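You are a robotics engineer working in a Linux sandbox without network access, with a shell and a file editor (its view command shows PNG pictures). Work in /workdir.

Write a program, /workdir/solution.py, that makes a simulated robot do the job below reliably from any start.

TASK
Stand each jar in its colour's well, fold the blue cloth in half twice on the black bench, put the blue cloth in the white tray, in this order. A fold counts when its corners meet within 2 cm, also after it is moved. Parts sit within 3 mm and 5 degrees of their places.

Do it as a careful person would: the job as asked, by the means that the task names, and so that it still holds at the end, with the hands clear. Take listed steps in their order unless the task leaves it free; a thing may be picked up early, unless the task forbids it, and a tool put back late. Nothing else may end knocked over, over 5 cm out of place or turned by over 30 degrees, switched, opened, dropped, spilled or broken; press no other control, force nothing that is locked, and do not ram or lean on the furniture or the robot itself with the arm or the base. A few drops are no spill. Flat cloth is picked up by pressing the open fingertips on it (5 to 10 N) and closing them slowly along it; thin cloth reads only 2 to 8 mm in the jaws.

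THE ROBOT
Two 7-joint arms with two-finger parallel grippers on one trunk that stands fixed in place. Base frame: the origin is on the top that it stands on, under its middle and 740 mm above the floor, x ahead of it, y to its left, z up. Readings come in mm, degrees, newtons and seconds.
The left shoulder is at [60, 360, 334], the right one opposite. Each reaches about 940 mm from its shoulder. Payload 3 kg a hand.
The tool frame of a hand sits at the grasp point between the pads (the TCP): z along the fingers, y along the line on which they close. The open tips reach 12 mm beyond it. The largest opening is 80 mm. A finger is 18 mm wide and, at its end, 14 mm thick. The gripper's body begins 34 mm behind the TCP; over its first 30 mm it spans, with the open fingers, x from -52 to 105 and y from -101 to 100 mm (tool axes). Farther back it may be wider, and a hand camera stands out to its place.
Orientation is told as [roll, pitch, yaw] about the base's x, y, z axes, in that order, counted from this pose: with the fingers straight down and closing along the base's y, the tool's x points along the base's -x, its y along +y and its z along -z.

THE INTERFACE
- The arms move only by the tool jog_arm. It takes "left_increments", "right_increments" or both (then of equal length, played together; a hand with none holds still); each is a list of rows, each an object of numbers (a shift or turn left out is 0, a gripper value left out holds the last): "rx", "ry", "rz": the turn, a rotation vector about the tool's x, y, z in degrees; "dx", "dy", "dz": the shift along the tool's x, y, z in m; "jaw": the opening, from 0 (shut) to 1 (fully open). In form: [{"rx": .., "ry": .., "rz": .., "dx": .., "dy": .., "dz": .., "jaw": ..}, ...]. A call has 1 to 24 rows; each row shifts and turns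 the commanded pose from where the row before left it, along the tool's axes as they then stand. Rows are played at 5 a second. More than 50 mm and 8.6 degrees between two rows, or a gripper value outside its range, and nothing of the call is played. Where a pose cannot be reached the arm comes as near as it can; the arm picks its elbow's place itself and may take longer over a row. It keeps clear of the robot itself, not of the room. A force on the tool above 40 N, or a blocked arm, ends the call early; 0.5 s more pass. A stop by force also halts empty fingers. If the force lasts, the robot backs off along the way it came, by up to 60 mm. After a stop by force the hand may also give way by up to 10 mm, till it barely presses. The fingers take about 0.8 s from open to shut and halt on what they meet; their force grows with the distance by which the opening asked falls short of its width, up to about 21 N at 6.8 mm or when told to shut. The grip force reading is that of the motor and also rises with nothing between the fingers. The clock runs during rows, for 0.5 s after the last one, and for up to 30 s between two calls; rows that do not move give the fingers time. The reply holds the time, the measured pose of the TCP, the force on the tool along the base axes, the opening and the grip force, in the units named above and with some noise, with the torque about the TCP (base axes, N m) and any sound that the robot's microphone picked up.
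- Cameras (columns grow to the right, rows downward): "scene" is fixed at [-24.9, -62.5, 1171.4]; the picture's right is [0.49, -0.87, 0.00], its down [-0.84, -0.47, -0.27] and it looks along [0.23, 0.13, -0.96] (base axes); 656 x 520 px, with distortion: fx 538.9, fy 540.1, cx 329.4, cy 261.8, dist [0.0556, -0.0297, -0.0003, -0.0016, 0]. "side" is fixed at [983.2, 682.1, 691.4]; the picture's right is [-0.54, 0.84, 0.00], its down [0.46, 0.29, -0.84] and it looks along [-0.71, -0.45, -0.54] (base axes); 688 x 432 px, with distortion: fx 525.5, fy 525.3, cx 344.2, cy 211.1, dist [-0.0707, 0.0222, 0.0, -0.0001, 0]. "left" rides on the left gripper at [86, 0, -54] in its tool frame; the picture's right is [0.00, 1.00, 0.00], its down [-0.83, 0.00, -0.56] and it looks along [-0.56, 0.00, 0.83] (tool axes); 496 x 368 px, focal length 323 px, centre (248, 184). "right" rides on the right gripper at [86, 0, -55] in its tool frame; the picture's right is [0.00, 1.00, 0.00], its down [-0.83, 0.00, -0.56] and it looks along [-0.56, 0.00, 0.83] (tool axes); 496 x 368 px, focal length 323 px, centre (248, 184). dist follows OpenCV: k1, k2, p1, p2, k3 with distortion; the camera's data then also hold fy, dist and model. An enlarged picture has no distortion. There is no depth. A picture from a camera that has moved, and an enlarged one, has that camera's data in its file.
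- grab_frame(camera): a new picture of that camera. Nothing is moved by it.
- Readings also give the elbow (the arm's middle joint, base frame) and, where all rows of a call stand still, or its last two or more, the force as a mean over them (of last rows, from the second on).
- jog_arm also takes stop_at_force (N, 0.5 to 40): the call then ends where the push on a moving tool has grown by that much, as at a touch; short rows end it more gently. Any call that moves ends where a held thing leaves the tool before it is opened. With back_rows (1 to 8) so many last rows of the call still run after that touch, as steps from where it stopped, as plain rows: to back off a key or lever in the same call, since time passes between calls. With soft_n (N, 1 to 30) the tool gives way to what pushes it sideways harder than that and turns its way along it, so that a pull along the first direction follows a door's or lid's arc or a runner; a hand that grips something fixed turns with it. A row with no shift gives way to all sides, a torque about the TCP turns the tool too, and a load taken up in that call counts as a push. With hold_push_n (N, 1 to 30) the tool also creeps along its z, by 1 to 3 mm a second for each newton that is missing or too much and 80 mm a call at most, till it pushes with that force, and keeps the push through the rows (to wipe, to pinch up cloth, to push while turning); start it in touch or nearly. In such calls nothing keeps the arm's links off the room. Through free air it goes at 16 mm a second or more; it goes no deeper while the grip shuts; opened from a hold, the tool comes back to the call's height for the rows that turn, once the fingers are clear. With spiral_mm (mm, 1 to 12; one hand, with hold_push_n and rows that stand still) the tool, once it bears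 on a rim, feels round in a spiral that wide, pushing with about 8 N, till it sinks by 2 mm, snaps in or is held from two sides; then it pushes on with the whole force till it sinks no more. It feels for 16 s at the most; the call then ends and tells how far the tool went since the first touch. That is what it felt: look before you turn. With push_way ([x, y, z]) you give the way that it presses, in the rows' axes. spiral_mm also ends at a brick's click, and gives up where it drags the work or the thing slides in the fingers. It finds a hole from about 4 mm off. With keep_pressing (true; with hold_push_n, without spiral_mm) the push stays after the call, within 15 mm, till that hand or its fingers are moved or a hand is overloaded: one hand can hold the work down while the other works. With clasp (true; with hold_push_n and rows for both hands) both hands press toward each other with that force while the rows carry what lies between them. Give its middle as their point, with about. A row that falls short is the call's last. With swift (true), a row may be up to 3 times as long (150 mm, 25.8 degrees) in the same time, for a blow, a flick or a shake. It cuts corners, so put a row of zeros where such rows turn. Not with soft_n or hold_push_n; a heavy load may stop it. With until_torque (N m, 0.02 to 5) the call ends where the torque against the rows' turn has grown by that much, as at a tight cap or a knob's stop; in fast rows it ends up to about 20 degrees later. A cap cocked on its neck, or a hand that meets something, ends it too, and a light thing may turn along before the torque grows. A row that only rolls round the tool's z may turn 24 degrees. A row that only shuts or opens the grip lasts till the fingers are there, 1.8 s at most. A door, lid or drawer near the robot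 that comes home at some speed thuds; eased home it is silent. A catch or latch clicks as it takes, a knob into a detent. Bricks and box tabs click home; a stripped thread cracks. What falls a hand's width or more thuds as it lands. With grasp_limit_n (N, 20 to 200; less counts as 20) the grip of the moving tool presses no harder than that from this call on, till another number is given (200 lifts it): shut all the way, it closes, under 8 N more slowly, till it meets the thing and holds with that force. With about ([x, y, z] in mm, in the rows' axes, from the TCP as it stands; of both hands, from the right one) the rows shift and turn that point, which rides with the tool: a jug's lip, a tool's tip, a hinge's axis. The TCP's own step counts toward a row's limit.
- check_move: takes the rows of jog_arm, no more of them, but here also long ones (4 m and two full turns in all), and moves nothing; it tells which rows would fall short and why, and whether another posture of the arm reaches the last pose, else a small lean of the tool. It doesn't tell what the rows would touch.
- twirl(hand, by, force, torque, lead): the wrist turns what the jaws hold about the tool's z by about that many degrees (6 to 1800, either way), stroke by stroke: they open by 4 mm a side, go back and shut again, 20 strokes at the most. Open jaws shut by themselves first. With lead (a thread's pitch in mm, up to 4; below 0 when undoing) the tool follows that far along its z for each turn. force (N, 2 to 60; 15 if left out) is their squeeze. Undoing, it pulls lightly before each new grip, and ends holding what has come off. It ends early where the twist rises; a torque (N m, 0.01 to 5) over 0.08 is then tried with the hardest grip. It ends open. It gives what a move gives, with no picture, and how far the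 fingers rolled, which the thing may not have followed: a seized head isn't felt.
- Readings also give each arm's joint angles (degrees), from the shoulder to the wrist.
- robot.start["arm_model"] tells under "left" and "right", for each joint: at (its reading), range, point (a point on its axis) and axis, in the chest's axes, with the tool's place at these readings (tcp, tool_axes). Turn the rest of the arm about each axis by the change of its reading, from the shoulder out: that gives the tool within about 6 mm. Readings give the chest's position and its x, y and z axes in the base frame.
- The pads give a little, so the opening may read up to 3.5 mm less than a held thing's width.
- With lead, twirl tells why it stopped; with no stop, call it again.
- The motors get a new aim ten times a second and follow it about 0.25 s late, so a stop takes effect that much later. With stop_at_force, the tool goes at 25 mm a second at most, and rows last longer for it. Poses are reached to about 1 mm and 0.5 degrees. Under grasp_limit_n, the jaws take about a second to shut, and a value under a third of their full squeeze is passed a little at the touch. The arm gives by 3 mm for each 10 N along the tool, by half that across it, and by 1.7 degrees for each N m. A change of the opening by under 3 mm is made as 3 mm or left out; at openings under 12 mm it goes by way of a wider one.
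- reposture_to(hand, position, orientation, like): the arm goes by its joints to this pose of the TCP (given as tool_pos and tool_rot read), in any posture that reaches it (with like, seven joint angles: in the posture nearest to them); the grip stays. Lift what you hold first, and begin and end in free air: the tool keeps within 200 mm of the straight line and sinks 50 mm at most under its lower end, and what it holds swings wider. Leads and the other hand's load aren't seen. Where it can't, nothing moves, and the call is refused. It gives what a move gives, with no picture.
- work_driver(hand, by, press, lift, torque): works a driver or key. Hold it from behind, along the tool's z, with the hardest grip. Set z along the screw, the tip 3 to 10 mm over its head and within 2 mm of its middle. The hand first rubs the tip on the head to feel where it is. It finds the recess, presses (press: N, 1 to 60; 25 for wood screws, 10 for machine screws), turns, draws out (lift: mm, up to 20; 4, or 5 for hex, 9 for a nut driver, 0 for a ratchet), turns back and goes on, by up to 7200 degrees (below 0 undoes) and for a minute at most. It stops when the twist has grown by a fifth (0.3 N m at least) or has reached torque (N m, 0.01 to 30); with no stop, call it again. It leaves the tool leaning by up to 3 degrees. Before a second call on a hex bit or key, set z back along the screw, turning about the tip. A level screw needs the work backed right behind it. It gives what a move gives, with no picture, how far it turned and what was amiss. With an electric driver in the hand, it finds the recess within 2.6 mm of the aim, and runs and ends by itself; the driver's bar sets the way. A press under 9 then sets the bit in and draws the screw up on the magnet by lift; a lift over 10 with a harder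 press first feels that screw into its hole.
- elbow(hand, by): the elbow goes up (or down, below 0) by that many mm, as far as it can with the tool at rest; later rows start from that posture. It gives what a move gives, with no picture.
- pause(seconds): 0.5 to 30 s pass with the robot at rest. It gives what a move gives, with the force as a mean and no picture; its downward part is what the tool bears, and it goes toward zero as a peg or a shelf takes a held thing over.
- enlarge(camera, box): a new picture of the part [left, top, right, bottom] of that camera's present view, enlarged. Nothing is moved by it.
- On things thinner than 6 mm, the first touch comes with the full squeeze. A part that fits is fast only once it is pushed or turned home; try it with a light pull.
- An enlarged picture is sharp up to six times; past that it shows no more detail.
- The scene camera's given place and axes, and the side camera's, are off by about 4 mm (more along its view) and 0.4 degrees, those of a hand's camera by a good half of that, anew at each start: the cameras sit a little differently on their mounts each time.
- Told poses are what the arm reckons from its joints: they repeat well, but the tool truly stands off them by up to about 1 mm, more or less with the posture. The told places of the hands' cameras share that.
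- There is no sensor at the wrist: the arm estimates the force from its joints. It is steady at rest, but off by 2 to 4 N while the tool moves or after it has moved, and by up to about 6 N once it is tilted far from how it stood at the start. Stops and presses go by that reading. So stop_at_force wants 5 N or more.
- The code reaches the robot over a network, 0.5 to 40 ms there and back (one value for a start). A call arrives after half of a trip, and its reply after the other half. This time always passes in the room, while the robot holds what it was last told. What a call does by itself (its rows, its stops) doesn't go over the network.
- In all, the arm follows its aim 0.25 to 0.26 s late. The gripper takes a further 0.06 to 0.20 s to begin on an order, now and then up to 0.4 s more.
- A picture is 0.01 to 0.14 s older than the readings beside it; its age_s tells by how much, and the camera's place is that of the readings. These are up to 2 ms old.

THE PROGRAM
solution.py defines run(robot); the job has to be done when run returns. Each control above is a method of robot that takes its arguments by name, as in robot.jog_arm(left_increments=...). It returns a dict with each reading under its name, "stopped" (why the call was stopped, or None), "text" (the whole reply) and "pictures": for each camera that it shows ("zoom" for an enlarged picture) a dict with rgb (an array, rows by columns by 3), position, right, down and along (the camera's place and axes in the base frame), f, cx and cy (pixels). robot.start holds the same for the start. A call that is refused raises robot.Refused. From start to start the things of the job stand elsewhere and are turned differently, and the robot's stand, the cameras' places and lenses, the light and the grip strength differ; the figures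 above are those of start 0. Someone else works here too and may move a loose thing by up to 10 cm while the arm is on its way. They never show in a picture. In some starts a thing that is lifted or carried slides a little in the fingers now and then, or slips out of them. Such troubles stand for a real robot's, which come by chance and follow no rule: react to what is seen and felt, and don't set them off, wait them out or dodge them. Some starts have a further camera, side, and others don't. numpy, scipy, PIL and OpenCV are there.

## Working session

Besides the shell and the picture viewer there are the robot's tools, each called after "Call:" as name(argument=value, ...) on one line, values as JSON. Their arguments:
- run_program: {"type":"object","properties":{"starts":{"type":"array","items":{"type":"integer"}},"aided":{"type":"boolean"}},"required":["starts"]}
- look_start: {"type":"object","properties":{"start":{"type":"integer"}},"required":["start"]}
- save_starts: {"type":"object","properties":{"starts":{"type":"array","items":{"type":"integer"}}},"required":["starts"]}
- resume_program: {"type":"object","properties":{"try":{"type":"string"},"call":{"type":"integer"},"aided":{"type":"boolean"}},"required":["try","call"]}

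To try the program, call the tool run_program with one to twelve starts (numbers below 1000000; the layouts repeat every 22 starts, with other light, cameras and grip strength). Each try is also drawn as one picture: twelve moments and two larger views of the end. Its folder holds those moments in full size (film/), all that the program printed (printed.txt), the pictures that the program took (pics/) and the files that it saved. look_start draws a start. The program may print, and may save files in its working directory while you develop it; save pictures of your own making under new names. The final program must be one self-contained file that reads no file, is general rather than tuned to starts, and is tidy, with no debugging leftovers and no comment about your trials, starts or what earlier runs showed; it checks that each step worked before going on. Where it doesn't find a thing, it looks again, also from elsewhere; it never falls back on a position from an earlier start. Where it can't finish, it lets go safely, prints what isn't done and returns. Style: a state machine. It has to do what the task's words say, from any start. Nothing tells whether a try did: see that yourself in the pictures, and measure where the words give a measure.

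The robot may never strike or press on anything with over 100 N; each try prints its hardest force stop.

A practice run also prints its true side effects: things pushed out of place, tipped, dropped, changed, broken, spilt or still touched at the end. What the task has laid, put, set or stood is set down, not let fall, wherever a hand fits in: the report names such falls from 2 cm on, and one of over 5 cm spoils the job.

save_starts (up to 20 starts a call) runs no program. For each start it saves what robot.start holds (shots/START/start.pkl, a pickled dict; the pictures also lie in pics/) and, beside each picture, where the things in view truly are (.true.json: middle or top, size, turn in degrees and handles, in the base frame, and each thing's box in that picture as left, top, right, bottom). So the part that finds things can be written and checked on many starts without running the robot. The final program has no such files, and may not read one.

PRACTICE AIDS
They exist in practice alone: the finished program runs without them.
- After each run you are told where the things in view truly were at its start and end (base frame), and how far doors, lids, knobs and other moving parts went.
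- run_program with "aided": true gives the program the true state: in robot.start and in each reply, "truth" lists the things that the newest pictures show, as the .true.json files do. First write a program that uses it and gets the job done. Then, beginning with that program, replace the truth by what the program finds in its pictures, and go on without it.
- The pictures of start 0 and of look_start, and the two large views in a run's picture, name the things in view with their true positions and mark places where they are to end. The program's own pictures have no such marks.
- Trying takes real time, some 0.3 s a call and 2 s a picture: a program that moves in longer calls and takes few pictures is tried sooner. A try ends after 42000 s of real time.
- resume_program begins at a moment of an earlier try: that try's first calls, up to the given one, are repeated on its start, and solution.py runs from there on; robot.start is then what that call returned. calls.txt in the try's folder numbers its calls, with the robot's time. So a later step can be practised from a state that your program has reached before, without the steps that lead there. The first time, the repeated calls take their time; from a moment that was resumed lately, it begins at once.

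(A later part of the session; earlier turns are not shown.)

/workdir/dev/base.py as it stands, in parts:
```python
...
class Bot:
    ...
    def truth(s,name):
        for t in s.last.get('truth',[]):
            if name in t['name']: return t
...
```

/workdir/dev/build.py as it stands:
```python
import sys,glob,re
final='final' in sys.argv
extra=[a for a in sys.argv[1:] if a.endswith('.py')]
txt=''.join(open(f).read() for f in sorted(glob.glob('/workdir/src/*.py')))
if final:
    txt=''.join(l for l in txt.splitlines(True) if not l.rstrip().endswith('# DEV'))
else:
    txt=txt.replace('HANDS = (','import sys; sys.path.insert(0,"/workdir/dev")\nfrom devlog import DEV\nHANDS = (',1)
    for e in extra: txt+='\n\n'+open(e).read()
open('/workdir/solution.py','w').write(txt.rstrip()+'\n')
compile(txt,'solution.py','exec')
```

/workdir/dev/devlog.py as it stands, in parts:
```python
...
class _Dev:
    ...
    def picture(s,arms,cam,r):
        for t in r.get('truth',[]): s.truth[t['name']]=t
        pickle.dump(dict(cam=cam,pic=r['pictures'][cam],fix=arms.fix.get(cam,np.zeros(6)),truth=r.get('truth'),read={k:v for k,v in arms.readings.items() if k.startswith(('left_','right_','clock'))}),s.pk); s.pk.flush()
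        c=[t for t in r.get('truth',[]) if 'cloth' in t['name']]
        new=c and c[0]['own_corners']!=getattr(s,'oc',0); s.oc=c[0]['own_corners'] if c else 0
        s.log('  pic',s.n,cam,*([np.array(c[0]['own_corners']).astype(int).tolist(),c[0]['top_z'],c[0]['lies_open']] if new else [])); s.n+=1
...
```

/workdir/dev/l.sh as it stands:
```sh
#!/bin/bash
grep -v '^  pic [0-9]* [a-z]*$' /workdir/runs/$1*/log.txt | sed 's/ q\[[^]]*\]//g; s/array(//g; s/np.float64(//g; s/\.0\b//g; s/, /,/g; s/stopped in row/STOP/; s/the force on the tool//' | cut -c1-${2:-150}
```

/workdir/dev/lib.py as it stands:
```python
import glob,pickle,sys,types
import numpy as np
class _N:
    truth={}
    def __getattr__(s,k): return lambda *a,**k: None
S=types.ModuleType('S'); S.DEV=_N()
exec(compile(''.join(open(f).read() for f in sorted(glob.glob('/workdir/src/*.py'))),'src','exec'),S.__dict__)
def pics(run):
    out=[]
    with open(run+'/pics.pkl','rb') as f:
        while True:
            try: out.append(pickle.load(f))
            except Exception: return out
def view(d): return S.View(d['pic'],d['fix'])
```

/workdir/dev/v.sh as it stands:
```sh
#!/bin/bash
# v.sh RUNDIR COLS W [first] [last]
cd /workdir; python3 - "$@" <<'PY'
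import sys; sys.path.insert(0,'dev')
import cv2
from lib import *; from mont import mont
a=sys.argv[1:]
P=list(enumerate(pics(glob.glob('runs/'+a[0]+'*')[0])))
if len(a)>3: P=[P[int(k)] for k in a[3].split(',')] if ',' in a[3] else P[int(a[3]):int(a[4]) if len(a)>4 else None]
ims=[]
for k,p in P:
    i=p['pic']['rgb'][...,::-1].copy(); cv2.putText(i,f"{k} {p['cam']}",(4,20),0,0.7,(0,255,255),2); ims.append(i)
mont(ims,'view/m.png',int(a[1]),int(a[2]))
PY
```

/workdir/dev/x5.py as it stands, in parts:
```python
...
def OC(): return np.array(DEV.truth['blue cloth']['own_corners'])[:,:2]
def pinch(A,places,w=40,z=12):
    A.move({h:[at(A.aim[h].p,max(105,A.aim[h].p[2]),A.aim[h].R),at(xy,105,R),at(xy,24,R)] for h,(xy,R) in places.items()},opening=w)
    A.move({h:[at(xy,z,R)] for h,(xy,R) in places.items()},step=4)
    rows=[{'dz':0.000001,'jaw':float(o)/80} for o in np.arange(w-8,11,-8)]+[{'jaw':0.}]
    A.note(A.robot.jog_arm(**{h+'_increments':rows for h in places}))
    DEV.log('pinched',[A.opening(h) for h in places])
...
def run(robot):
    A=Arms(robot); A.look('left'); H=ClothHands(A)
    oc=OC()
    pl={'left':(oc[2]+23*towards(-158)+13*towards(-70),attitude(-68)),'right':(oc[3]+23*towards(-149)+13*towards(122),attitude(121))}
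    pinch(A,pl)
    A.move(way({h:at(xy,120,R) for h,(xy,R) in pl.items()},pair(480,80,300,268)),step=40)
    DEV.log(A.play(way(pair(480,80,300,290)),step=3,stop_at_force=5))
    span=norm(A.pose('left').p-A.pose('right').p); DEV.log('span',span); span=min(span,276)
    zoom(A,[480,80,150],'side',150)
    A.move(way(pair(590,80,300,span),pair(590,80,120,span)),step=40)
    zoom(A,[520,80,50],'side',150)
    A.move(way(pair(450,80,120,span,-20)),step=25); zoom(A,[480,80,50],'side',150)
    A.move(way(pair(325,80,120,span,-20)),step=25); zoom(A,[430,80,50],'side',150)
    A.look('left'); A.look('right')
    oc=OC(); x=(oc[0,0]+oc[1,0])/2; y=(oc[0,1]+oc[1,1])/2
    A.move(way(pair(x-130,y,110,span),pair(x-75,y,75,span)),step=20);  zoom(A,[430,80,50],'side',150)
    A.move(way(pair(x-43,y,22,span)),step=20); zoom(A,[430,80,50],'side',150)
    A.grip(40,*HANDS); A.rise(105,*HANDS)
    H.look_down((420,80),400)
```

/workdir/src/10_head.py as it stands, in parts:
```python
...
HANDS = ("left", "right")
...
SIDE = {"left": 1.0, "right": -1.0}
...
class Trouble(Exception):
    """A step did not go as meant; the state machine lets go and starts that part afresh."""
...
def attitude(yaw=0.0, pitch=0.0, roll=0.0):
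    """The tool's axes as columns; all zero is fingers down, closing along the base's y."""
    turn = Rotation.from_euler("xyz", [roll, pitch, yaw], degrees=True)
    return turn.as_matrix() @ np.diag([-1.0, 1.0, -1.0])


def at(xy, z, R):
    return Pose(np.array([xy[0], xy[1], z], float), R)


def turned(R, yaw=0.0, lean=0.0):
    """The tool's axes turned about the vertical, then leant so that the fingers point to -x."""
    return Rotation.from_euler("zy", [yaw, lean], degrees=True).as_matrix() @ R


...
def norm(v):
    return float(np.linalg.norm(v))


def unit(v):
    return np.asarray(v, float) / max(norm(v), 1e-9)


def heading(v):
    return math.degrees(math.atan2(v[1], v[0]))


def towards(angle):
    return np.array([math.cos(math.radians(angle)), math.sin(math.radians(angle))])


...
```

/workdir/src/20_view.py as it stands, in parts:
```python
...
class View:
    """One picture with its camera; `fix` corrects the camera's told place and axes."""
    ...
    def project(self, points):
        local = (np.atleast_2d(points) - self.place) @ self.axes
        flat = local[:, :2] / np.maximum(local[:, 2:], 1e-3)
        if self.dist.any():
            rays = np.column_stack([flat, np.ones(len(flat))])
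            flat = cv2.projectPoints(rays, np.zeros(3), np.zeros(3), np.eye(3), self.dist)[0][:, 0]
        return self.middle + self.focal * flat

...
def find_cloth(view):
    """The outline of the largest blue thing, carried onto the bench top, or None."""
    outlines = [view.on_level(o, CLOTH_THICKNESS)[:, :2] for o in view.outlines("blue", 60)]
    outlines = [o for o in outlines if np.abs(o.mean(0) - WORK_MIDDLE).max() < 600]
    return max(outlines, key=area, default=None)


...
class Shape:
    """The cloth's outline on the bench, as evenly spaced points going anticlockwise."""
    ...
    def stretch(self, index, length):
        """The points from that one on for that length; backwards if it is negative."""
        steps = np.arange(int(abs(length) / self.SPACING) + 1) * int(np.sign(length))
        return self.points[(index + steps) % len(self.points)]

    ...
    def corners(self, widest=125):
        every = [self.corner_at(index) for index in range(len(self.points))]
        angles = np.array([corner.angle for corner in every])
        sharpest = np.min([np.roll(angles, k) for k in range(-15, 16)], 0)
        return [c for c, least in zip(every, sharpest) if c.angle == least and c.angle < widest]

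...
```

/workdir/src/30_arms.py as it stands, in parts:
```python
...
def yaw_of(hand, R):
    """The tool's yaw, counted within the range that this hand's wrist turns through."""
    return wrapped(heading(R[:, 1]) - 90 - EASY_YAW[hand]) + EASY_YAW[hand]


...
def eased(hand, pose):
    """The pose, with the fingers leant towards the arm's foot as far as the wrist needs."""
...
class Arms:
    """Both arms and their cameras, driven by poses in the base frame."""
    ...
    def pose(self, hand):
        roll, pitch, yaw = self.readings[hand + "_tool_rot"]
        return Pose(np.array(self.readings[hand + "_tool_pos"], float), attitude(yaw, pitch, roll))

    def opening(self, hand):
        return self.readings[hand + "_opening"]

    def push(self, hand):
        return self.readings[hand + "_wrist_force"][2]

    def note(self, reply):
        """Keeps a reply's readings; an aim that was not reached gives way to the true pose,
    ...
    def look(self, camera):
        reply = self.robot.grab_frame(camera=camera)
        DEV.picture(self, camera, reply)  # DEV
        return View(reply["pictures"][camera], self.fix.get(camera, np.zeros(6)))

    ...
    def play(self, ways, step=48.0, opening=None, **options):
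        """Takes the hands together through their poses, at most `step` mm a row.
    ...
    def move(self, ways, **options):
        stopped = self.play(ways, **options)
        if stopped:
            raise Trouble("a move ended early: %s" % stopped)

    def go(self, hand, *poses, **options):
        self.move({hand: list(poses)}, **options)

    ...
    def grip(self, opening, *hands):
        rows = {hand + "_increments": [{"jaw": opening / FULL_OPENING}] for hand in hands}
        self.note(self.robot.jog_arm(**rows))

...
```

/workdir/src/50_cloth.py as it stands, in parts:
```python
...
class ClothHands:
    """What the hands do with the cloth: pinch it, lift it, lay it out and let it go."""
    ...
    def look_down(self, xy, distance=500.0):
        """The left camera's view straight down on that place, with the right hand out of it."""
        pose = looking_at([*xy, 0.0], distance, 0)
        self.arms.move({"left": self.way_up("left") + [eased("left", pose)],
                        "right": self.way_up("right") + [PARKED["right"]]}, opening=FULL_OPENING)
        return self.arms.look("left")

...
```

Call:
resume_program(try="009_start0", call=127, aided=true)

```text
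start 0: the program ran to its end; ended at 217 s after 24 calls; force stops 0; side effects: pk cloth on the floor; picture: runs/014_start0/film.png
truly, at the start (base frame, mm): rough paste jar middle [458.0, -19.0, 22.0], turned 77.0 degrees; coarse paste jar middle [306.0, 77.0, 22.0], turned -15.0 degrees; medium paste jar middle [220.0, -320.0, 22.0], turned -169.0 degrees; fine paste jar middle [330.0, -69.0, 22.0], turned 76.0 degrees; blue cloth middle [294.0, 280.0, 19.0], its own corners [[286.0, 163.0, 1.0], [239.0, 288.0, 1.0], [284.0, 389.0, 1.0], [322.0, 305.0, 61.0]], 26% lying open; black bench top [150.0, 200.0, 0.0], turned 90.0 degrees; tray top [339.0, 538.0, 4.0], turned 101.0 degrees; white tray middle [339.0, 538.0, 15.0], turned 101.0 degrees; paste holder middle [200.0, -120.0, 12.0], turned 90.0 degrees
truly, at the end (base frame, mm): rough paste jar middle [195.0, -210.0, 28.0], turned 62.0 degrees; coarse paste jar middle [196.0, -150.0, 28.0], turned -30.0 degrees; medium paste jar middle [196.0, -90.0, 28.0], turned -154.0 degrees; fine paste jar middle [196.0, -30.0, 28.0], turned 64.0 degrees; blue cloth middle [536.0, -209.0, -726.0], its own corners [[548.0, -366.0, -739.0], [456.0, -225.0, -722.0], [516.0, -198.0, -739.0], [615.0, -182.0, -739.0]], 30% lying open; black bench top [150.0, 200.0, 0.0], turned 90.0 degrees; tray top [339.0, 538.0, 4.0], turned 101.0 degrees; paste holder middle [200.0, -120.0, 12.0], turned 90.0 degrees
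```

```bash
cd /workdir; dev/l.sh 014; dev/v.sh 014 3 500 2
```

```text
  pic 0 left [[264,-161,13],[255,88,1],[350,237,1],[501,-20,1]] 26 0.65
  t188.3 (30s) L [334,215,23][0,0,-68] F[-1,2,1] o39.6 R [474,-23,19][0,0,121] F[0,1,0] o40 
  t189.4 (11s) L [334,216,15][0,0,-68] F[-2,1,9] o39.3 R [474,-20,14][0,0,121] F[0,1,5] o40 
  t196.6 (96s) L [334,216,15][0,0,-68] F[0,1,7] o0 R [474,-20,14][0,0,121] F[0,0,4] o4.9 
pinched [0,4.9]
  t199.2 (29s) L [481,214,300][0,0,-90] F[-1,0,1] o0 R [479,-54,299][0,0,90] F[-1,1,-1] o2 
  t200.5 (13s) L [480,224,300][0,0,-90] F[-1,1,1] o0 R [480,-66,299][0,0,90] F[1,2,-1] o2 
None
span 290.00339653183374
  pic 1 side [[550,-119,23],[400,21,1],[485,-61,27],[499,-47,260]] 295 0.24
  pic 2 side [[550,-118,23],[400,21,1],[485,-64,27],[499,-47,260]] 295 0.24
  t202.7 (22s) L [590,218,120][0,0,-90] F[0,0,2] o0 R [591,-58,119][0,0,90] F[-1,0,-1] o2 
  pic 3 side [[678,-175,-126],[568,30,-287],[630,-37,-154],[609,-40,80]] 116 0.19
  t204.6 (18s) L [450,218,121][20,0,-90] F[0,0,2] o0 R [451,-59,119][-20,0,90] F[1,0,-1] o2 
  pic 4 side [[567,-103,-124],[529,8,-260],[554,-17,-123],[481,-41,88]] 122 0.19
  t206.4 (16s) L [325,219,120][20,0,-90] F[0,0,2] o0 R [326,-58,119][-20,0,90] F[1,0,-1] o2 
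  pic 5 side [[520,-191,30],[532,-23,-160],[555,14,-22],[357,-41,90]] 124 0.46
  pic 6 left [[514,-197,36],[528,-23,-159],[557,14,-20],[357,-41,90]] 124 0.46
  pic 7 right [[509,-202,40],[524,-23,-159],[558,14,-19],[357,-41,90]] 123 0.46
  t210 (31s) L [441,26,75][0,0,-90] F[-1,2,0] o0 R [441,-249,73][0,0,90] F[-2,0,1] o2 
  pic 8 side [[534,-392,-121],[484,-177,-269],[528,-220,-143],[466,-235,42]] 77 0.23
  t211.3 (14s) L [473,26,22][0,0,-90] F[0,1,0] o0 R [473,-251,22][0,0,90] F[0,0,1] o2 
  pic 9 side [[539,-342,-192],[482,-195,-294],[531,-228,-183],[500,-235,3]] 26 0.17
  t212.5 (14s) L [473,26,22][0,0,-90] F[0,1,0] o40 R [473,-251,22][0,0,90] F[0,0,1] o39.9 
  t213.4 (7s) L [473,27,105][0,0,-90] F[0,1,0] o40 R [474,-251,106][0,0,90] F[0,1,0] o39.9 
  t216.9 (9s) L [461,80,308][0,34,0] F[0,0,0] o79.9 R [488,-600,401][0,0,0] F[0,2,0] o79.9 
  pic 10 left [[548,-366,-739],[456,-225,-722],[516,-198,-739],[615,-182,-739]] -681 0.3
```

View /workdir/view/m.png

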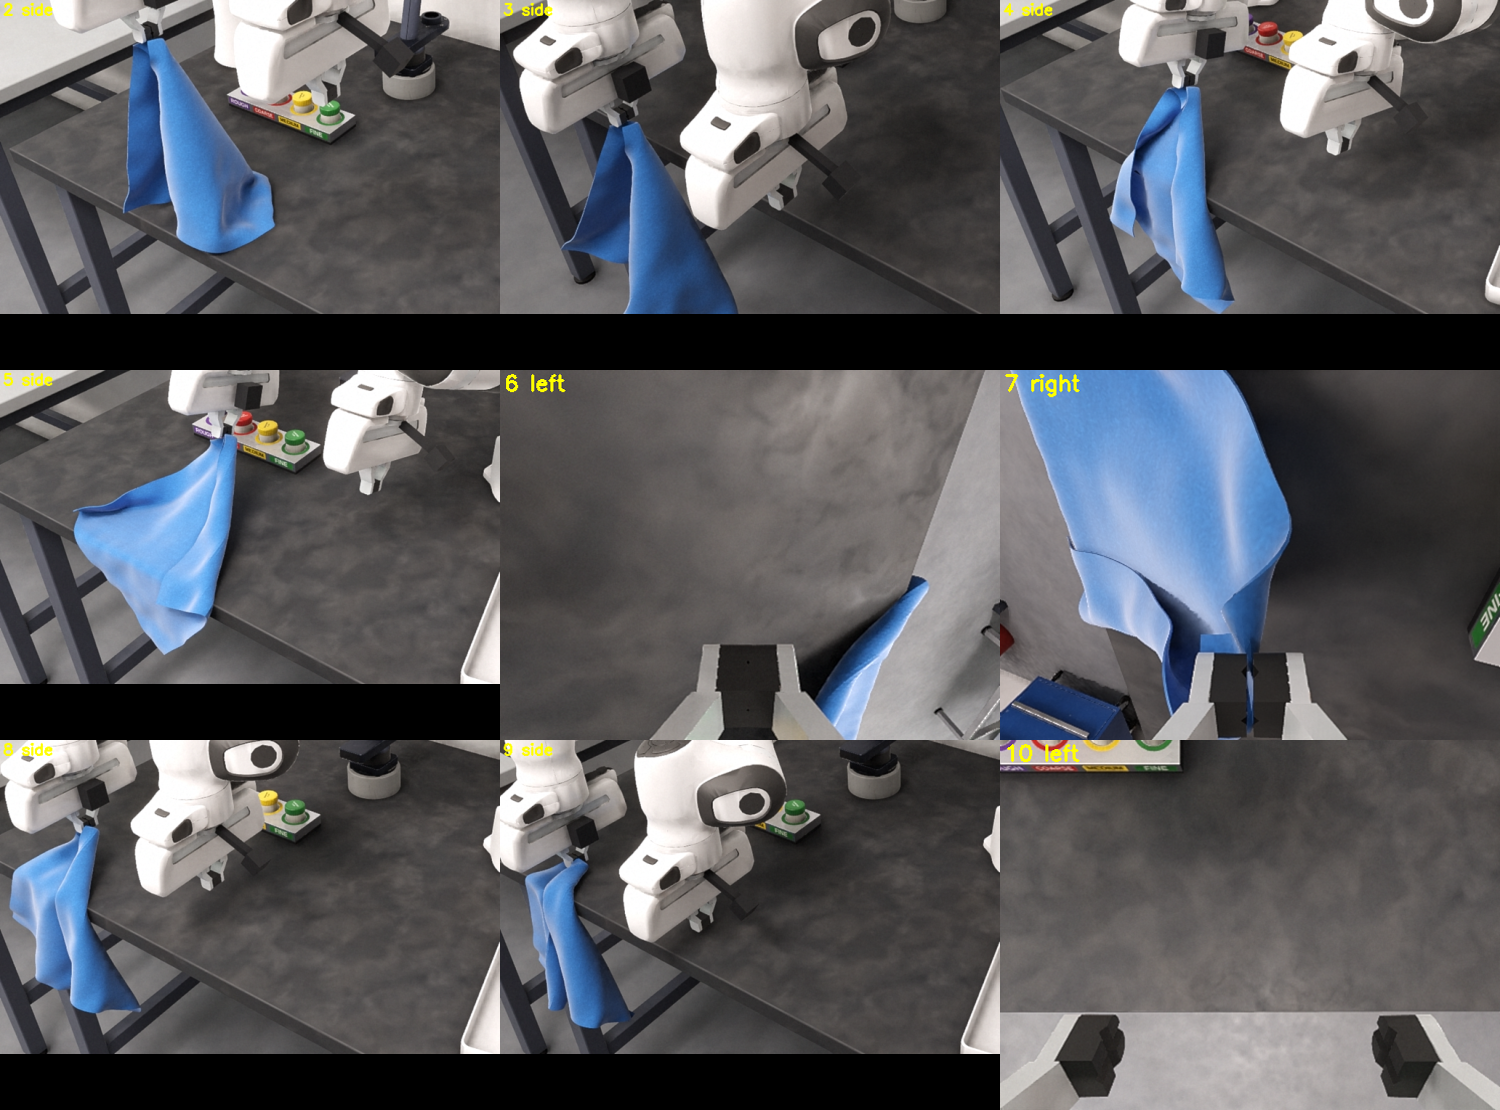

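```bash
cd /workdir; python3 - <<'EOF'
s=open('dev/x5.py').read()
a=s.index('def pinch'); b=s.index('RP=')
s=s[:a]+'''def line_of(pts):
    m=pts.mean(0); u=np.linalg.svd(pts-m,full_matrices=False)[2][0]
    return m,u*np.sign(u@(pts[-1]-pts[0]))
def cross(a,b): return a[0]*b[1]-a[1]*b[0]
def refine(A,h,xy,a,b):
    sh=Shape(find_cloth(A.look(h)))
    c=min(sh.corners(140),key=lambda c:norm(c.xy-xy))
    way=1 if h=='right' else -1   # way along the held edge
    (m1,u1),(m2,u2)=line_of(sh.stretch(c.index,way*70)[4:]),line_of(sh.stretch(c.index,-way*70)[4:])
    n1=np.array([-u1[1],u1[0]])*way; n2=-np.array([-u2[1],u2[0]])*way
    p=np.linalg.solve([n1,n2],[n1@m1+a,n2@m2+b])
    DEV.log('corner',c.xy,heading(u1),heading(u2),p)
    yaw=heading(u2)-90; yaw+=180*round((yaw_of(h,A.aim[h].R)-yaw)/180)
    return p,attitude(yaw)
def pinch(A,places,w=50,z=12):
    A.move({h:[at(A.aim[h].p,max(105,A.aim[h].p[2]),A.aim[h].R),at(xy,105,R)] for h,(xy,R) in places.items()},opening=w)
    for h in places: places[h]=refine(A,h,places[h][0],w/2+3,16)
    A.move({h:[at(xy,40,R),at(xy,24,R)] for h,(xy,R) in places.items()},opening=w)
    A.move({h:[at(xy,z,R)] for h,(xy,R) in places.items()},step=4)
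    os_=list(np.arange(w-5,11,-5))+[0]
    rows=[{'dx':0.0003*(-1)**k,'jaw':float(o)/80} for k,o in enumerate(os_+[0]*(4+len(os_)%2))]
    A.note(A.robot.jog_arm(**{h+'_increments':rows for h in places}))
    DEV.log('pinched',[A.opening(h) for h in places])
    for h in places: A.look(h)
    return min(A.opening(h) for h in places)>0.8
'''+s[b:]
s=s.replace("    pinch(A,pl)\n","    if not pinch(A,pl): return\n")
open('dev/x5.py','w').write(s)
EOF
python3 dev/build.py dev/x5.py
```

```text
(no output)
```

Call:
resume_program(try="009_start0", call=127, aided=true)

```text
start 0: the program crashed; ended at 204 s after 22 calls; force stops 1, the hardest at 40 N; side effects: none; picture: runs/015_start0/film.png
truly, at the start (base frame, mm): rough paste jar middle [458.0, -19.0, 22.0], turned 77.0 degrees; coarse paste jar middle [306.0, 77.0, 22.0], turned -15.0 degrees; medium paste jar middle [220.0, -320.0, 22.0], turned -169.0 degrees; fine paste jar middle [330.0, -69.0, 22.0], turned 76.0 degrees; blue cloth middle [294.0, 280.0, 19.0], its own corners [[286.0, 163.0, 1.0], [239.0, 288.0, 1.0], [284.0, 389.0, 1.0], [322.0, 305.0, 61.0]], 26% lying open; black bench top [150.0, 200.0, 0.0], turned 90.0 degrees; tray top [339.0, 538.0, 4.0], turned 101.0 degrees; white tray middle [339.0, 538.0, 15.0], turned 101.0 degrees; paste holder middle [200.0, -120.0, 12.0], turned 90.0 degrees
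truly, at the end (base frame, mm): rough paste jar middle [195.0, -210.0, 28.0], turned 62.0 degrees; coarse paste jar middle [196.0, -150.0, 28.0], turned -30.0 degrees; medium paste jar middle [196.0, -90.0, 28.0], turned -154.0 degrees; fine paste jar middle [196.0, -30.0, 28.0], turned 64.0 degrees; blue cloth middle [328.0, 40.0, 6.0], its own corners [[264.0, -162.0, 13.0], [255.0, 88.0, 1.0], [350.0, 238.0, 1.0], [501.0, -21.0, 1.0]], 65% lying open; black bench top [150.0, 200.0, 0.0], turned 90.0 degrees; tray top [339.0, 538.0, 4.0], turned 101.0 degrees; paste holder middle [200.0, -120.0, 12.0], turned 90.0 degrees; white tray middle [339.0, 538.0, 15.0], turned 101.0 degrees
Traceback (most recent call last):
  File "solution.py", line 1046, in run
    A.move(way(pair(x-130,y,110,span),pair(x-75,y,75,span)),step=20);  zoom(A,[430,80,50],'side',150)
    ~~~~~~^^^^^^^^^^^^^^^^^^^^^^^^^^^^^^^^^^^^^^^^^^^^^^^^^^^^^^^^^^
  File "solution.py", line 476, in move
    raise Trouble("a move ended early: %s" % stopped)
<run_path>.Trouble: a move ended early: fell short
```

```bash
cd /workdir; dev/l.sh 015; dev/v.sh 015 4 380 1
```

```text
  pic 0 left [[264,-161,13],[255,88,1],[350,237,1],[501,-20,1]] 26 0.65
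  t188 (20s) L [334,215,104][0,0,-68] F[-1,1,2] o49.6 R [474,-24,101][0,0,121] F[2,1,0] o50 
corner [368.3 240.8] -73.48202691617857 -153.69405542413136 [347.9 216.8]
corner [501.6 -21.5] 118.17179287142658 -149.24733607324424 [472.3 -22.5]
  t189.4 (6s) L [349,216,24][0,0,-64] F[0,0,0] o49.6 R [472,-22,25][0,0,121] F[-2,0,1] o50 
  t190.5 (10s) L [349,216,14][0,0,-64] F[0,1,6] o49.6 R [473,-22,14][0,0,121] F[-2,-1,6] o50 
  t191.3 (9s) L [349,216,15][0,0,-64] F[1,1,1] o42.7 R [473,-22,15][0,0,121] F[-1,-1,2] o42.8 STOP 1 (left hand):  passed its limit at 40 N (the readi
pinched [42.7,42.8]
  pic 3 left [[264,-162,13],[255,88,1],[349,236,1],[499,-21,1]] 26 0.65
  pic 4 right [[264,-162,13],[255,88,1],[349,236,0],[499,-21,1]] 26 0.65
  t195 (16s) L [480,214,299][0,0,-90] F[0,0,2] o45.6 R [480,-54,300][0,0,90] F[-1,0,0] o45.9 
  t196.3 (4s) L [480,225,298][0,0,-90] F[0,1,2] o45.6 R [480,-64,300][0,0,90] F[-1,0,0] o45.9 
None
span 289.7040386325327
  pic 5 side [[264,-162,13],[255,88,1],[350,238,1],[501,-21,1]] 26 0.65
  t198.7 (9s) L [591,217,120][0,0,-90] F[-1,2,1] o45.6 R [590,-57,119][0,0,90] F[0,0,0] o45.9 
  t201.2 (9s) L [451,218,120][20,0,-90] F[-1,2,1] o45.6 R [450,-58,120][-20,0,90] F[2,2,-1] o45.9 
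  t202.8 (6s) L [325,220,120][20,0,-90] F[0,0,2] o45.6 R [325,-57,120][-20,0,90] F[1,1,-1] o45.9 
WARN posture left 1 [25.3,-12,-8.2,173.6,-88.6,6.9,14.5] [310.4,209.9,118.6]
  t203.8 (7s) L [310,210,119][19,0,-90] F[-1,0,2] o45.6 R [292,-77,118][-17,0,90] F[1,1,1] o45.9 
```

View /workdir/view/m.png

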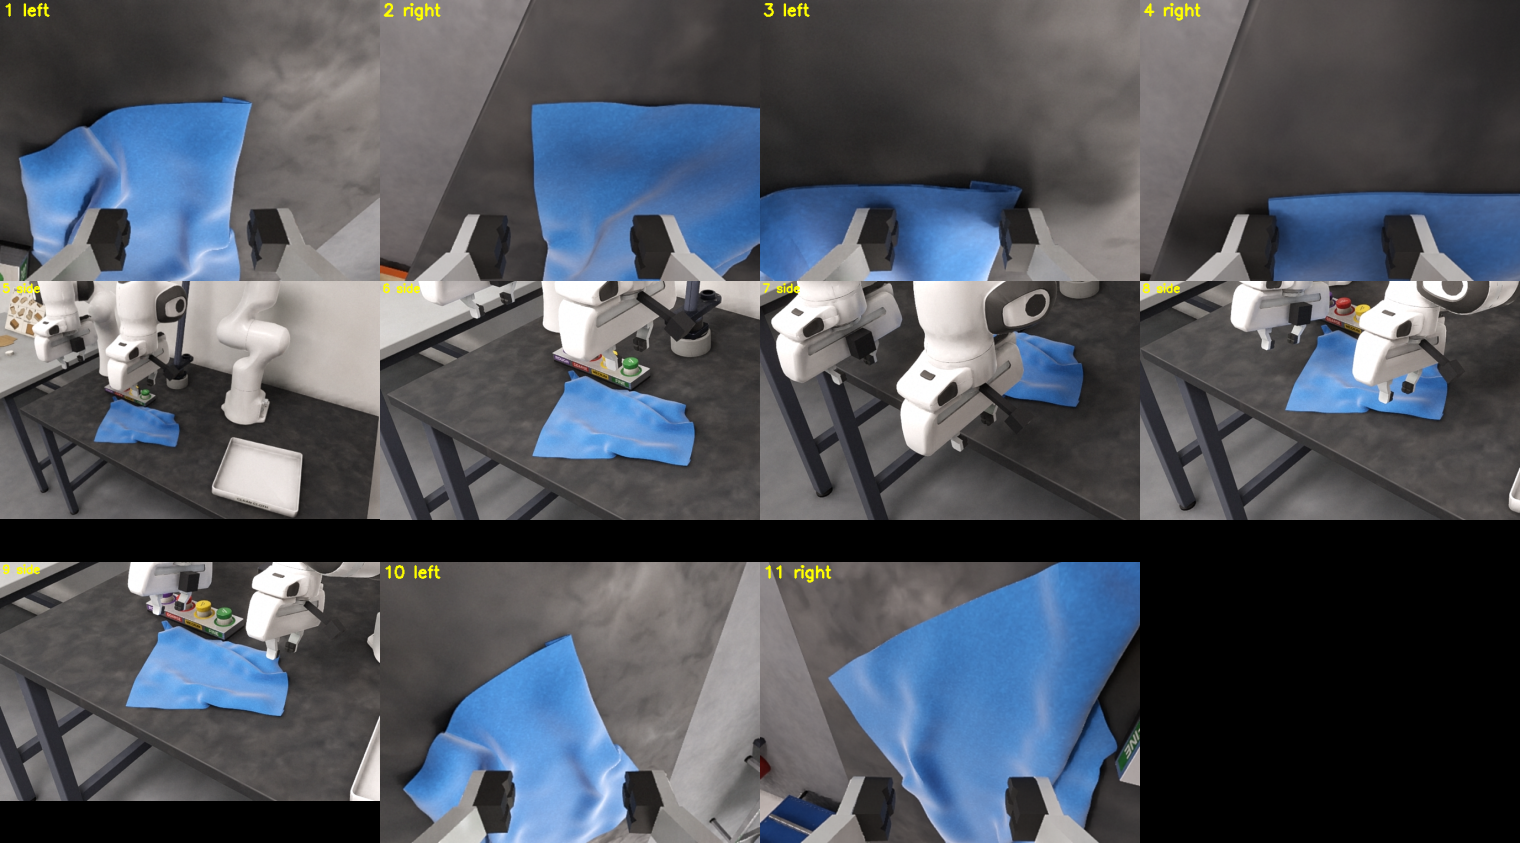

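```bash
cd /workdir; ls runs/015_start0; grep -h 'limit' runs/015_start0/log.txt | sed 's/.*\] stopped/stopped/' ; grep -h -B1 'passed its limit' runs/00[89]_*/log.txt | sed 's/ q\[[^]]*\]//g' | cut -c1-330
```

```text
calls.txt
film
film.png
log.txt
pics
pics.pkl
printed.txt
solution.py
stopped in row 1 (left hand): the force on the tool passed its limit at 40 N (the readings are from after the stop); the commanded pose is now the measured one
  t161.4 (11s) L [346,114,27][0,0,-103] F[-1,2,2] o63.8 R [393,-111,27][0,0,80] F[1,1,2] o48.0 
  t168.4 (46s) L [348,113,15][0,0,-103] F[-1,1,2] o3.4 R [394,-111,12][0,0,80] F[-1,0,0] o3.2 stopped in row 16 (right hand): the force on the tool passed its limit at 40 N (the readings are from after the stop); the commanded pose is now the measured one
--
  t241.1 (35s) L [489,291,18][-19,-10,-130] F[1,-4,3] o2.5 R [488,53,17][0,0,133] F[0,5,1] o2.5 
  t242.2 (9s) L [485,296,22][-19,-10,-130] F[1,0,3] o31.3 R [488,51,17][0,0,133] F[0,2,1] o39.7 stopped in row 1 (left hand): the force on the tool passed its limit at 45 N (the readings are from after the stop); the commanded pose is now the measured one
--
  t131.1 (14s) L [488,-42,28][0,0,-160] F[0,0,5] o47.7 R [400,-263,27][0,0,59] F[-1,1,-2] o48.0 
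  t133.3 (19s) L [487,-42,25][0,0,-159] F[0,0,0] o39.8 R [400,-263,15][0,0,59] F[-2,0,-1] o44.0 stopped in row 8 (right hand): the force on the tool passed its limit at 40 N (the readings are from after the stop); the commanded pose is now the measured one
--
  t273.0 (16s) L [409,243,27][0,0,-96] F[0,0,2] o48.0 R [387,-70,27][0,0,135] F[-1,0,-2] o64.0 
  t276.9 (30s) L [409,243,12][0,0,-96] F[0,1,1] o2.2 R [388,-69,16][0,0,135] F[1,0,0] o3.6 stopped in row 16 (left hand): the force on the tool passed its limit at 40 N (the readings are from after the stop); the commanded pose is now the measured one
--
  t150.2 (15s) L [401,250,27][0,0,-90] F[0,1,1] o47.9 R [479,-62,29][0,0,38] F[-1,0,0] o64.0 
  t158.8 (80s) L [401,250,15][0,0,-90] F[0,0,2] o0.0 R [480,-60,15][0,0,38] F[0,-1,0] o2.7 stopped in row 16 (left hand): the force on the tool passed its limit at 40 N (the readings are from after the stop); the commanded pose is now the measured one
--
  t147.3 (13s) L [488,600,400][0,0,0] F[0,0,0] o79.8 R [397,-261,28][0,0,91] F[1,1,-1] o47.9 
  t156.0 (81s) L [488,600,400][0,0,0] F[0,0,0] o79.8 R [398,-261,14][0,0,91] F[0,0,3] o6.6 stopped in row 16 (right hand): the force on the tool passed its limit at 40 N (the readings are from after the stop); the commanded pose is now the measured one
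--
  t232.4 (11s) L [332,212,26][0,0,-113] F[-1,1,1] o47.9 R [400,-32,27][0,0,159] F[0,0,0] o47.9 
  t235.3 (16s) L [332,212,14][0,0,-113] F[0,-1,4] o31.1 R [401,-32,14][0,0,159] F[0,0,2] o31.1 stopped in row 10 (left hand): the force on the tool passed its limit at 40 N (the readings are from after the stop); the commanded pose is now the measured one
--
  t281.7 (13s) L [334,210,27][0,0,-114] F[-1,1,0] o47.6 R [403,-36,25][0,0,155] F[0,2,0] o47.9 
  t284.9 (24s) L [333,210,15][0,0,-114] F[-1,1,2] o36.8 R [404,-37,14][0,0,154] F[0,-1,0] o36.4 stopped in row 9 (left hand): the force on the tool passed its limit at 40 N (the readings are from after the stop); the commanded pose is now the measured one
--
  t163.5 (16s) L [403,254,27][0,0,-90] F[2,-1,0] o47.5 R [493,-5,27][0,0,79] F[1,-1,0] o64.0 
  t166.2 (21s) L [403,254,12][0,0,-90] F[2,-1,3] o32.6 R [494,-4,16][0,0,79] F[0,0,0] o41.8 stopped in row 10 (left hand): the force on the tool passed its limit at 40 N (the readings are from after the stop); the commanded pose is now the measured one
```

```bash
cd /workdir; cat > dev/x4.py <<'EOF'
def OC(): return np.array(DEV.truth['blue cloth']['own_corners'])[:,:2]
def test(A,mode,xy,across,w,z=12.3):
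    hand='right'; yaw=(across+90-0)%180; R=attitude(yaw)
    A.go(hand,at(A.aim[hand].p,max(50,A.aim[hand].p[2]),A.aim[hand].R),at(xy,50,R),at(xy,22,R),opening=w)
    A.go(hand,at(xy,z,R),step=4)
    F=A.push(hand); t=A.readings['clock']; o={}
    if mode=='fast': rows=[{'jaw':0.}]
    if mode=='limit': rows=[{'jaw':0.}]; o=dict(grasp_limit_n=20)
    if mode=='fine': rows=[{'dx':0.0002*(-1)**k,'jaw':float(o)/80} for k,o in enumerate(list(np.arange(w-3.2,12,-3.2))+[0]*4)]
    st=A.note(A.robot.jog_arm(right_increments=rows,**o)); t=A.readings['clock']-t
    o=A.opening(hand)
    A.note(A.robot.jog_arm(right_increments=[{'dz':-0.03}],grasp_limit_n=200)); o2=A.opening(hand); A.look('right')
    A.go(hand,at(xy,24,R)); A.grip(w+10,hand); A.go(hand,at(xy,60,R))
    DEV.log('RESULT',mode,w,'F',F,'open',o,o2,'t',round(t,1),(st or '')[:18])
def run(robot):
    A=Arms(robot); A.look('left')
    for k in range(12):
        oc=OC(); u=unit(oc[0]-oc[3]); v=np.array([u[1],-u[0]])
        if v@(oc[2]-oc[3])<0: v=-v
        test(A,('fast','limit','fine')[k%3],oc[3]+u*(70+7*k)+v*(30+3*k),heading(u),(50,44,56,40)[k//3])
EOF
python3 dev/build.py dev/x4.py
```

```text
(no output)
```

Call:
resume_program(try="009_start0", call=127, aided=true)

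```text
start 0: the program ran to its end; ended at 320 s after 97 calls; force stops 0; side effects: none; picture: runs/016_start0/film.png
truly, at the start (base frame, mm): rough paste jar middle [458.0, -19.0, 22.0], turned 77.0 degrees; coarse paste jar middle [306.0, 77.0, 22.0], turned -15.0 degrees; medium paste jar middle [220.0, -320.0, 22.0], turned -169.0 degrees; fine paste jar middle [330.0, -69.0, 22.0], turned 76.0 degrees; blue cloth middle [294.0, 280.0, 19.0], its own corners [[286.0, 163.0, 1.0], [239.0, 288.0, 1.0], [284.0, 389.0, 1.0], [322.0, 305.0, 61.0]], 26% lying open; black bench top [150.0, 200.0, 0.0], turned 90.0 degrees; tray top [339.0, 538.0, 4.0], turned 101.0 degrees; white tray middle [339.0, 538.0, 15.0], turned 101.0 degrees; paste holder middle [200.0, -120.0, 12.0], turned 90.0 degrees
truly, at the end (base frame, mm): rough paste jar middle [195.0, -210.0, 28.0], turned 62.0 degrees; coarse paste jar middle [196.0, -150.0, 28.0], turned -30.0 degrees; medium paste jar middle [196.0, -90.0, 28.0], turned -154.0 degrees; fine paste jar middle [196.0, -30.0, 28.0], turned 64.0 degrees; blue cloth middle [342.0, -19.0, 8.0], its own corners [[257.0, -184.0, 10.0], [266.0, 59.0, 1.0], [408.0, 161.0, 1.0], [480.0, -125.0, 1.0]], 60% lying open; black bench top [150.0, 200.0, 0.0], turned 90.0 degrees; tray top [339.0, 538.0, 4.0], turned 101.0 degrees; paste holder middle [200.0, -120.0, 12.0], turned 90.0 degrees
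```

```bash
cd /workdir; dev/l.sh 016 | grep RESULT
```

```text
RESULT fast 50 F 4.5 open 2.4 2.4 t 2.2 
RESULT limit 50 F 6.5 open 2.9 2.7 t 5.5 
RESULT fine 50 F 5.5 open 2.4 2.4 t 5.2 
RESULT fast 44 F 6.7 open 2.2 2.1 t 5.5 
RESULT limit 44 F 5.5 open 11.1 2.4 t 1.5 
RESULT fine 44 F 8 open 6.3 0 t 8.8 
RESULT fast 56 F 6.1 open 0 0 t 2.1 
RESULT limit 56 F 7.9 open 0 0 t 1.5 
RESULT fine 56 F 6.1 open 2.5 2.4 t 6.6 
RESULT fast 40 F 8.1 open 2.9 2.8 t 5.5 
RESULT limit 40 F 7.2 open 6.3 2.7 t 5.6 
RESULT fine 40 F 6.8 open 2.4 2.4 t 4.6 
```

```bash
cd /workdir; dev/v.sh 016 6 260 1; dev/l.sh 016 | sed 's/L \[.*\] R /R /' | sed -n '41,64p'
```

```text
  t238.3 (6s) L [431,0,408][0,34,0] F[0,0,1] o79.7 R [378,-83,43][0,0,118] F[0,0,0] o2.4 
  pic 5 right [[277,-181,13],[264,72,1],[408,183,1],[483,-93,1]] 51 0.6
  t239.1 (8s) L [431,0,408][0,34,0] F[0,0,1] o79.7 R [379,-83,23][0,0,117] F[0,0,1] o2.4 
  t240.4 (9s) L [431,0,408][0,34,0] F[0,0,1] o79.7 R [379,-83,23][0,0,117] F[0,0,1] o53.8 
  t241.9 (6s) L [431,0,408][0,34,0] F[-1,0,1] o79.7 R [379,-82,60][0,0,117] F[1,0,-1] o53.8 
RESULT limit 44 F 5.5 open 11.1 2.4 t 1.5 
  t243.9 (10s) L [431,0,408][0,34,0] F[0,1,1] o79.7 R [369,-93,22][0,0,113] F[-1,1,1] o43.7 
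  t245.1 (9s) L [431,0,408][0,34,0] F[0,1,1] o79.7 R [369,-92,14][0,0,113] F[-1,-1,8] o43.5 
  t253.9 (92s) L [431,0,408][0,34,0] F[0,1,1] o79.7 R [369,-92,15][0,0,113] F[0,0,7] o6.3 
  t254.8 (10s) L [431,0,408][0,34,0] F[-1,1,1] o79.7 R [369,-93,41][0,0,113] F[0,2,0] o0 STOP 1 (right hand): the held thing left the tool; the comman
  pic 6 right [[248,-180,6],[266,70,1],[410,175,1],[465,-107,1]] 31 0.61
  t255.5 (7s) L [431,0,408][0,34,0] F[-1,1,1] o79.7 R [369,-93,24][0,0,113] F[0,1,2] o0 
  t256.8 (11s) L [431,0,408][0,34,0] F[-1,1,1] o79.7 R [369,-93,24][0,0,113] F[0,2,1] o54.2 
  t257.6 (5s) L [431,0,408][0,34,0] F[-1,1,1] o79.7 R [369,-93,60][0,0,113] F[0,1,0] o54.2 
RESULT fine 44 F 8 open 6.3 0 t 8.8 
  t258.7 (4s) L [431,0,408][0,34,0] F[-1,1,0] o79.7 R [343,-97,22][0,0,109] F[0,0,1] o54.2 
  t260.4 (16s) L [431,0,408][0,34,0] F[-1,1,0] o79.7 R [344,-97,14][0,0,109] F[0,-2,6] o54 
  t262.5 (21s) L [431,0,408][0,34,0] F[-1,1,0] o79.7 R [344,-97,15][0,0,108] F[2,0,6] o0 
  t263.2 (5s) L [431,0,408][0,34,0] F[-1,1,0] o79.7 R [343,-97,42][0,0,109] F[0,1,-1] o0 
  pic 7 right [[236,-180,10],[266,70,1],[417,167,1],[438,-122,2]] 30 0.59
  t264 (4s) L [431,0,408][0,34,0] F[-1,1,0] o79.7 R [344,-98,24][0,0,108] F[0,1,2] o0 
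  t265.3 (11s) L [431,0,408][0,34,0] F[-1,1,0] o79.7 R [344,-98,24][0,0,108] F[0,1,2] o65.8 
  t266 (3s) L [431,0,408][0,34,0] F[-1,1,1] o79.7 R [344,-97,60][0,0,109] F[-1,1,1] o65.8 
RESULT fast 56 F 6.1 open 0 0 t 2.1 
```

View /workdir/view/m.png

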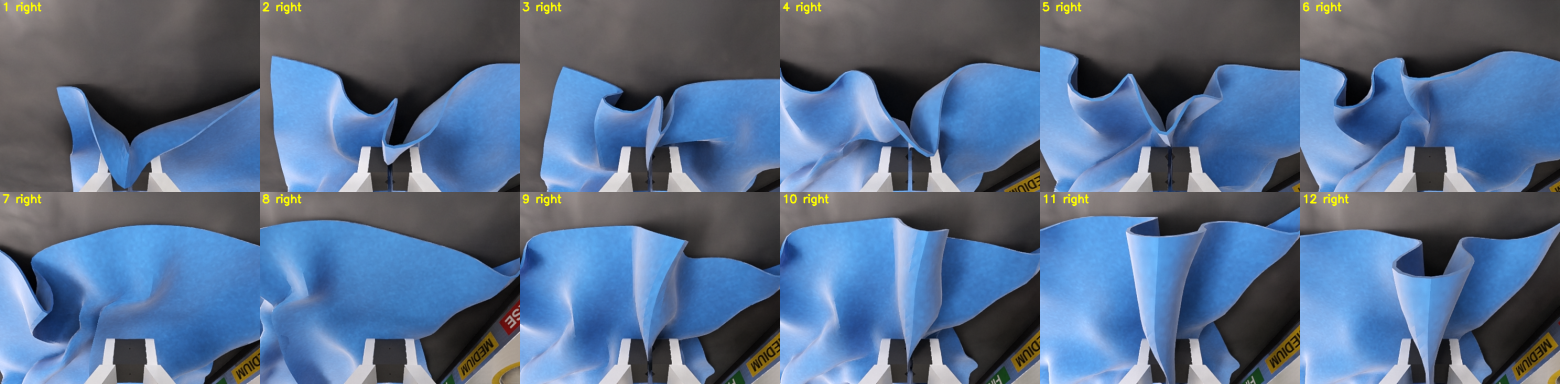

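```bash
cd /workdir; cat > dev/kit.py <<'EOF'
def zoom(A,p,cam='side',half=110):
    if not hasattr(A,'lv'): A.lv={}
    if cam not in A.lv or cam in HANDS: A.lv[cam]=View(A.robot.grab_frame(camera=cam)['pictures'][cam])
    u=A.lv[cam].project(p)[0]
    r=A.robot.enlarge(camera=cam,box=[int(max(0,u[0]-half)),int(max(0,u[1]-half*.75)),int(u[0]+half),int(u[1]+half*.75)])
    r['pictures'][cam]=r['pictures']['zoom']; DEV.picture(A,cam,r)
def OC(): return np.array(DEV.truth['blue cloth']['own_corners'])[:,:2]
def line_of(pts):
    m=pts.mean(0); u=np.linalg.svd(pts-m,full_matrices=False)[2][0]
    return m,u*np.sign(u@(pts[-1]-pts[0]))
def refine(A,h,xy,a,b,way):
    sh=Shape(find_cloth(A.look(h)))
    c=min(sh.corners(140),key=lambda c:norm(c.xy-xy))
    (m1,u1),(m2,u2)=line_of(sh.stretch(c.index,way*70)[4:]),line_of(sh.stretch(c.index,-way*70)[4:])
    n1=np.array([-u1[1],u1[0]])*way; n2=-np.array([-u2[1],u2[0]])*way
    p=np.linalg.solve([n1,n2],[n1@m1+a,n2@m2+b])
    yaw=heading(u2)-90; yaw+=180*round((yaw_of(h,A.aim[h].R)-yaw)/180)
    return p,attitude(yaw)
def close(A,h,xy,R,w,z=12.3,least=0.8):
    A.go(h,at(xy,40,R),at(xy,z+10,R),opening=w)
    for again in range(4):
        A.go(h,at(xy,z,R),step=4)
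        rows=[{'dx':0.0002*(-1)**k,'jaw':float(o)/80} for k,o in enumerate(list(np.arange(A.opening(h)-4,12,-4))+[0]*4)]
        if not A.note(A.robot.jog_arm(**{h+'_increments':rows})) or A.opening(h)<12: break
    o=A.opening(h); A.play({h:[at(xy,36,R)]},opening=0,step=12)
    DEV.log('pinched',h,xy,w,o,A.opening(h))
    return A.opening(h)>least
def pinch(A,h,xy,R,way):
    for w,b in ((44,15),(52,21),(60,11)):
        A.go(h,at(A.aim[h].p,max(105,A.aim[h].p[2]),A.aim[h].R),at(xy,105,R),opening=w)
        xy,R=refine(A,h,xy,w/2+3,b,way)
        if close(A,h,xy,R,w): return True
        A.grip(w,h)
    raise Trouble('no pinch')
RP={'left':attitude(-90),'right':attitude(90)}
def pair(x,y,z,span,lean=0): return {h:eased(h,at((x,y+SIDE[h]*span/2),z,turned(RP[h],0,lean))) for h in HANDS}
def way(*ps): return {h:[p[h] for p in ps] for h in HANDS}
def up(A,z): return {h:at(A.aim[h].p,z,A.aim[h].R) for h in HANDS}
def held(A):
    if min(A.opening(h) for h in HANDS)<0.8: raise Trouble('lost')
def stretch(A,x,y,z,most):
    A.play(way(pair(x,y,z,most)),step=3,stop_at_force=5)
    span=norm(A.pose('left').p-A.pose('right').p); DEV.log('span',span); held(A); return span-4
EOF
cat > dev/x5.py <<'EOF'
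def run(robot):
    A=Arms(robot); A.look('left'); H=ClothHands(A)
    oc=OC()
    A.go('left',at((400,300),250,attitude(-68)))
    pinch(A,'right',oc[3]+23*towards(-149)+13*towards(122),attitude(121),1)
    pinch(A,'left',np.array([348.,217]),attitude(-64),-1)
    A.move(way(up(A,120),pair(470,160,300,262)),step=40)
    span=stretch(A,470,160,300,285)
    zoom(A,[480,160,150],'side',150)
    A.move(way(pair(590,160,300,span),pair(590,160,100,span)),step=40); held(A)
    zoom(A,[520,160,50],'side',150)
    A.move(way(pair(450,160,100,span)),step=25); zoom(A,[480,160,50],'side',150)
    A.move(way(pair(325,160,90,span)),step=25); zoom(A,[430,160,50],'side',150)
    A.move(way(pair(255,160,40,span)),step=25); zoom(A,[430,160,50],'side',150)
    A.grip(40,*HANDS)
    H.look_down((370,160),450)
EOF
python3 dev/build.py dev/kit.py dev/x5.py
```

```text
(no output)
```

Call:
resume_program(try="009_start0", call=127, aided=true)

```text
start 0: the program ran to its end; ended at 233 s after 29 calls; force stops 0; side effects: none; picture: runs/017_start0/film.png
truly, at the start (base frame, mm): rough paste jar middle [458.0, -19.0, 22.0], turned 77.0 degrees; coarse paste jar middle [306.0, 77.0, 22.0], turned -15.0 degrees; medium paste jar middle [220.0, -320.0, 22.0], turned -169.0 degrees; fine paste jar middle [330.0, -69.0, 22.0], turned 76.0 degrees; blue cloth middle [294.0, 280.0, 19.0], its own corners [[286.0, 163.0, 1.0], [239.0, 288.0, 1.0], [284.0, 389.0, 1.0], [322.0, 305.0, 61.0]], 26% lying open; black bench top [150.0, 200.0, 0.0], turned 90.0 degrees; tray top [339.0, 538.0, 4.0], turned 101.0 degrees; white tray middle [339.0, 538.0, 15.0], turned 101.0 degrees; paste holder middle [200.0, -120.0, 12.0], turned 90.0 degrees
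truly, at the end (base frame, mm): rough paste jar middle [195.0, -210.0, 28.0], turned 62.0 degrees; coarse paste jar middle [196.0, -150.0, 28.0], turned -30.0 degrees; medium paste jar middle [196.0, -90.0, 28.0], turned -154.0 degrees; fine paste jar middle [196.0, -30.0, 28.0], turned 64.0 degrees; blue cloth middle [359.0, 175.0, 3.0], its own corners [[521.0, 27.0, 1.0], [491.0, 338.0, 1.0], [285.0, 317.0, 7.0], [281.0, 17.0, 5.0]], 84% lying open; black bench top [150.0, 200.0, 0.0], turned 90.0 degrees; tray top [339.0, 538.0, 4.0], turned 101.0 degrees
```

```bash
cd /workdir; dev/l.sh 017 | grep -v '^  t.*o[0-9.]* $'; dev/v.sh 017 4 380 1
```

```text
  pic 0 left [[264,-161,13],[255,88,1],[350,237,1],[501,-20,1]] 26 0.65
pinched right [475.3 -22. ] 44 2.2 2.2
  pic 2 left [[264,-165,9],[255,88,1],[351,241,1],[478,10,1]] 38 0.67
pinched left [352.2 223.3] 44 2.5 2.4
span 284.40112517358295
  pic 3 side [[461,16,9],[449,310,45],[478,315,269],[486,47,265]] 303 0.13
  pic 4 side [[596,17,-192],[574,312,-155],[596,315,69],[605,48,64]] 102 0.11
  pic 5 side [[510,18,-157],[511,311,-122],[461,315,70],[468,46,66]] 102 0.31
WARN posture left 14 [-3.7,-8.3,18.6,173,7,24,-82.3] [324.5,301.9,90.2]
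  pic 6 side [[555,20,-31],[532,328,-18],[339,318,68],[342,46,56]] 92 0.74
  pic 7 side [[523,28,1],[491,338,1],[266,318,20],[276,47,9]] 42 0.82
  pic 8 left [[521,27,1],[491,338,1],[285,317,7],[281,17,5]] 22 0.84
```

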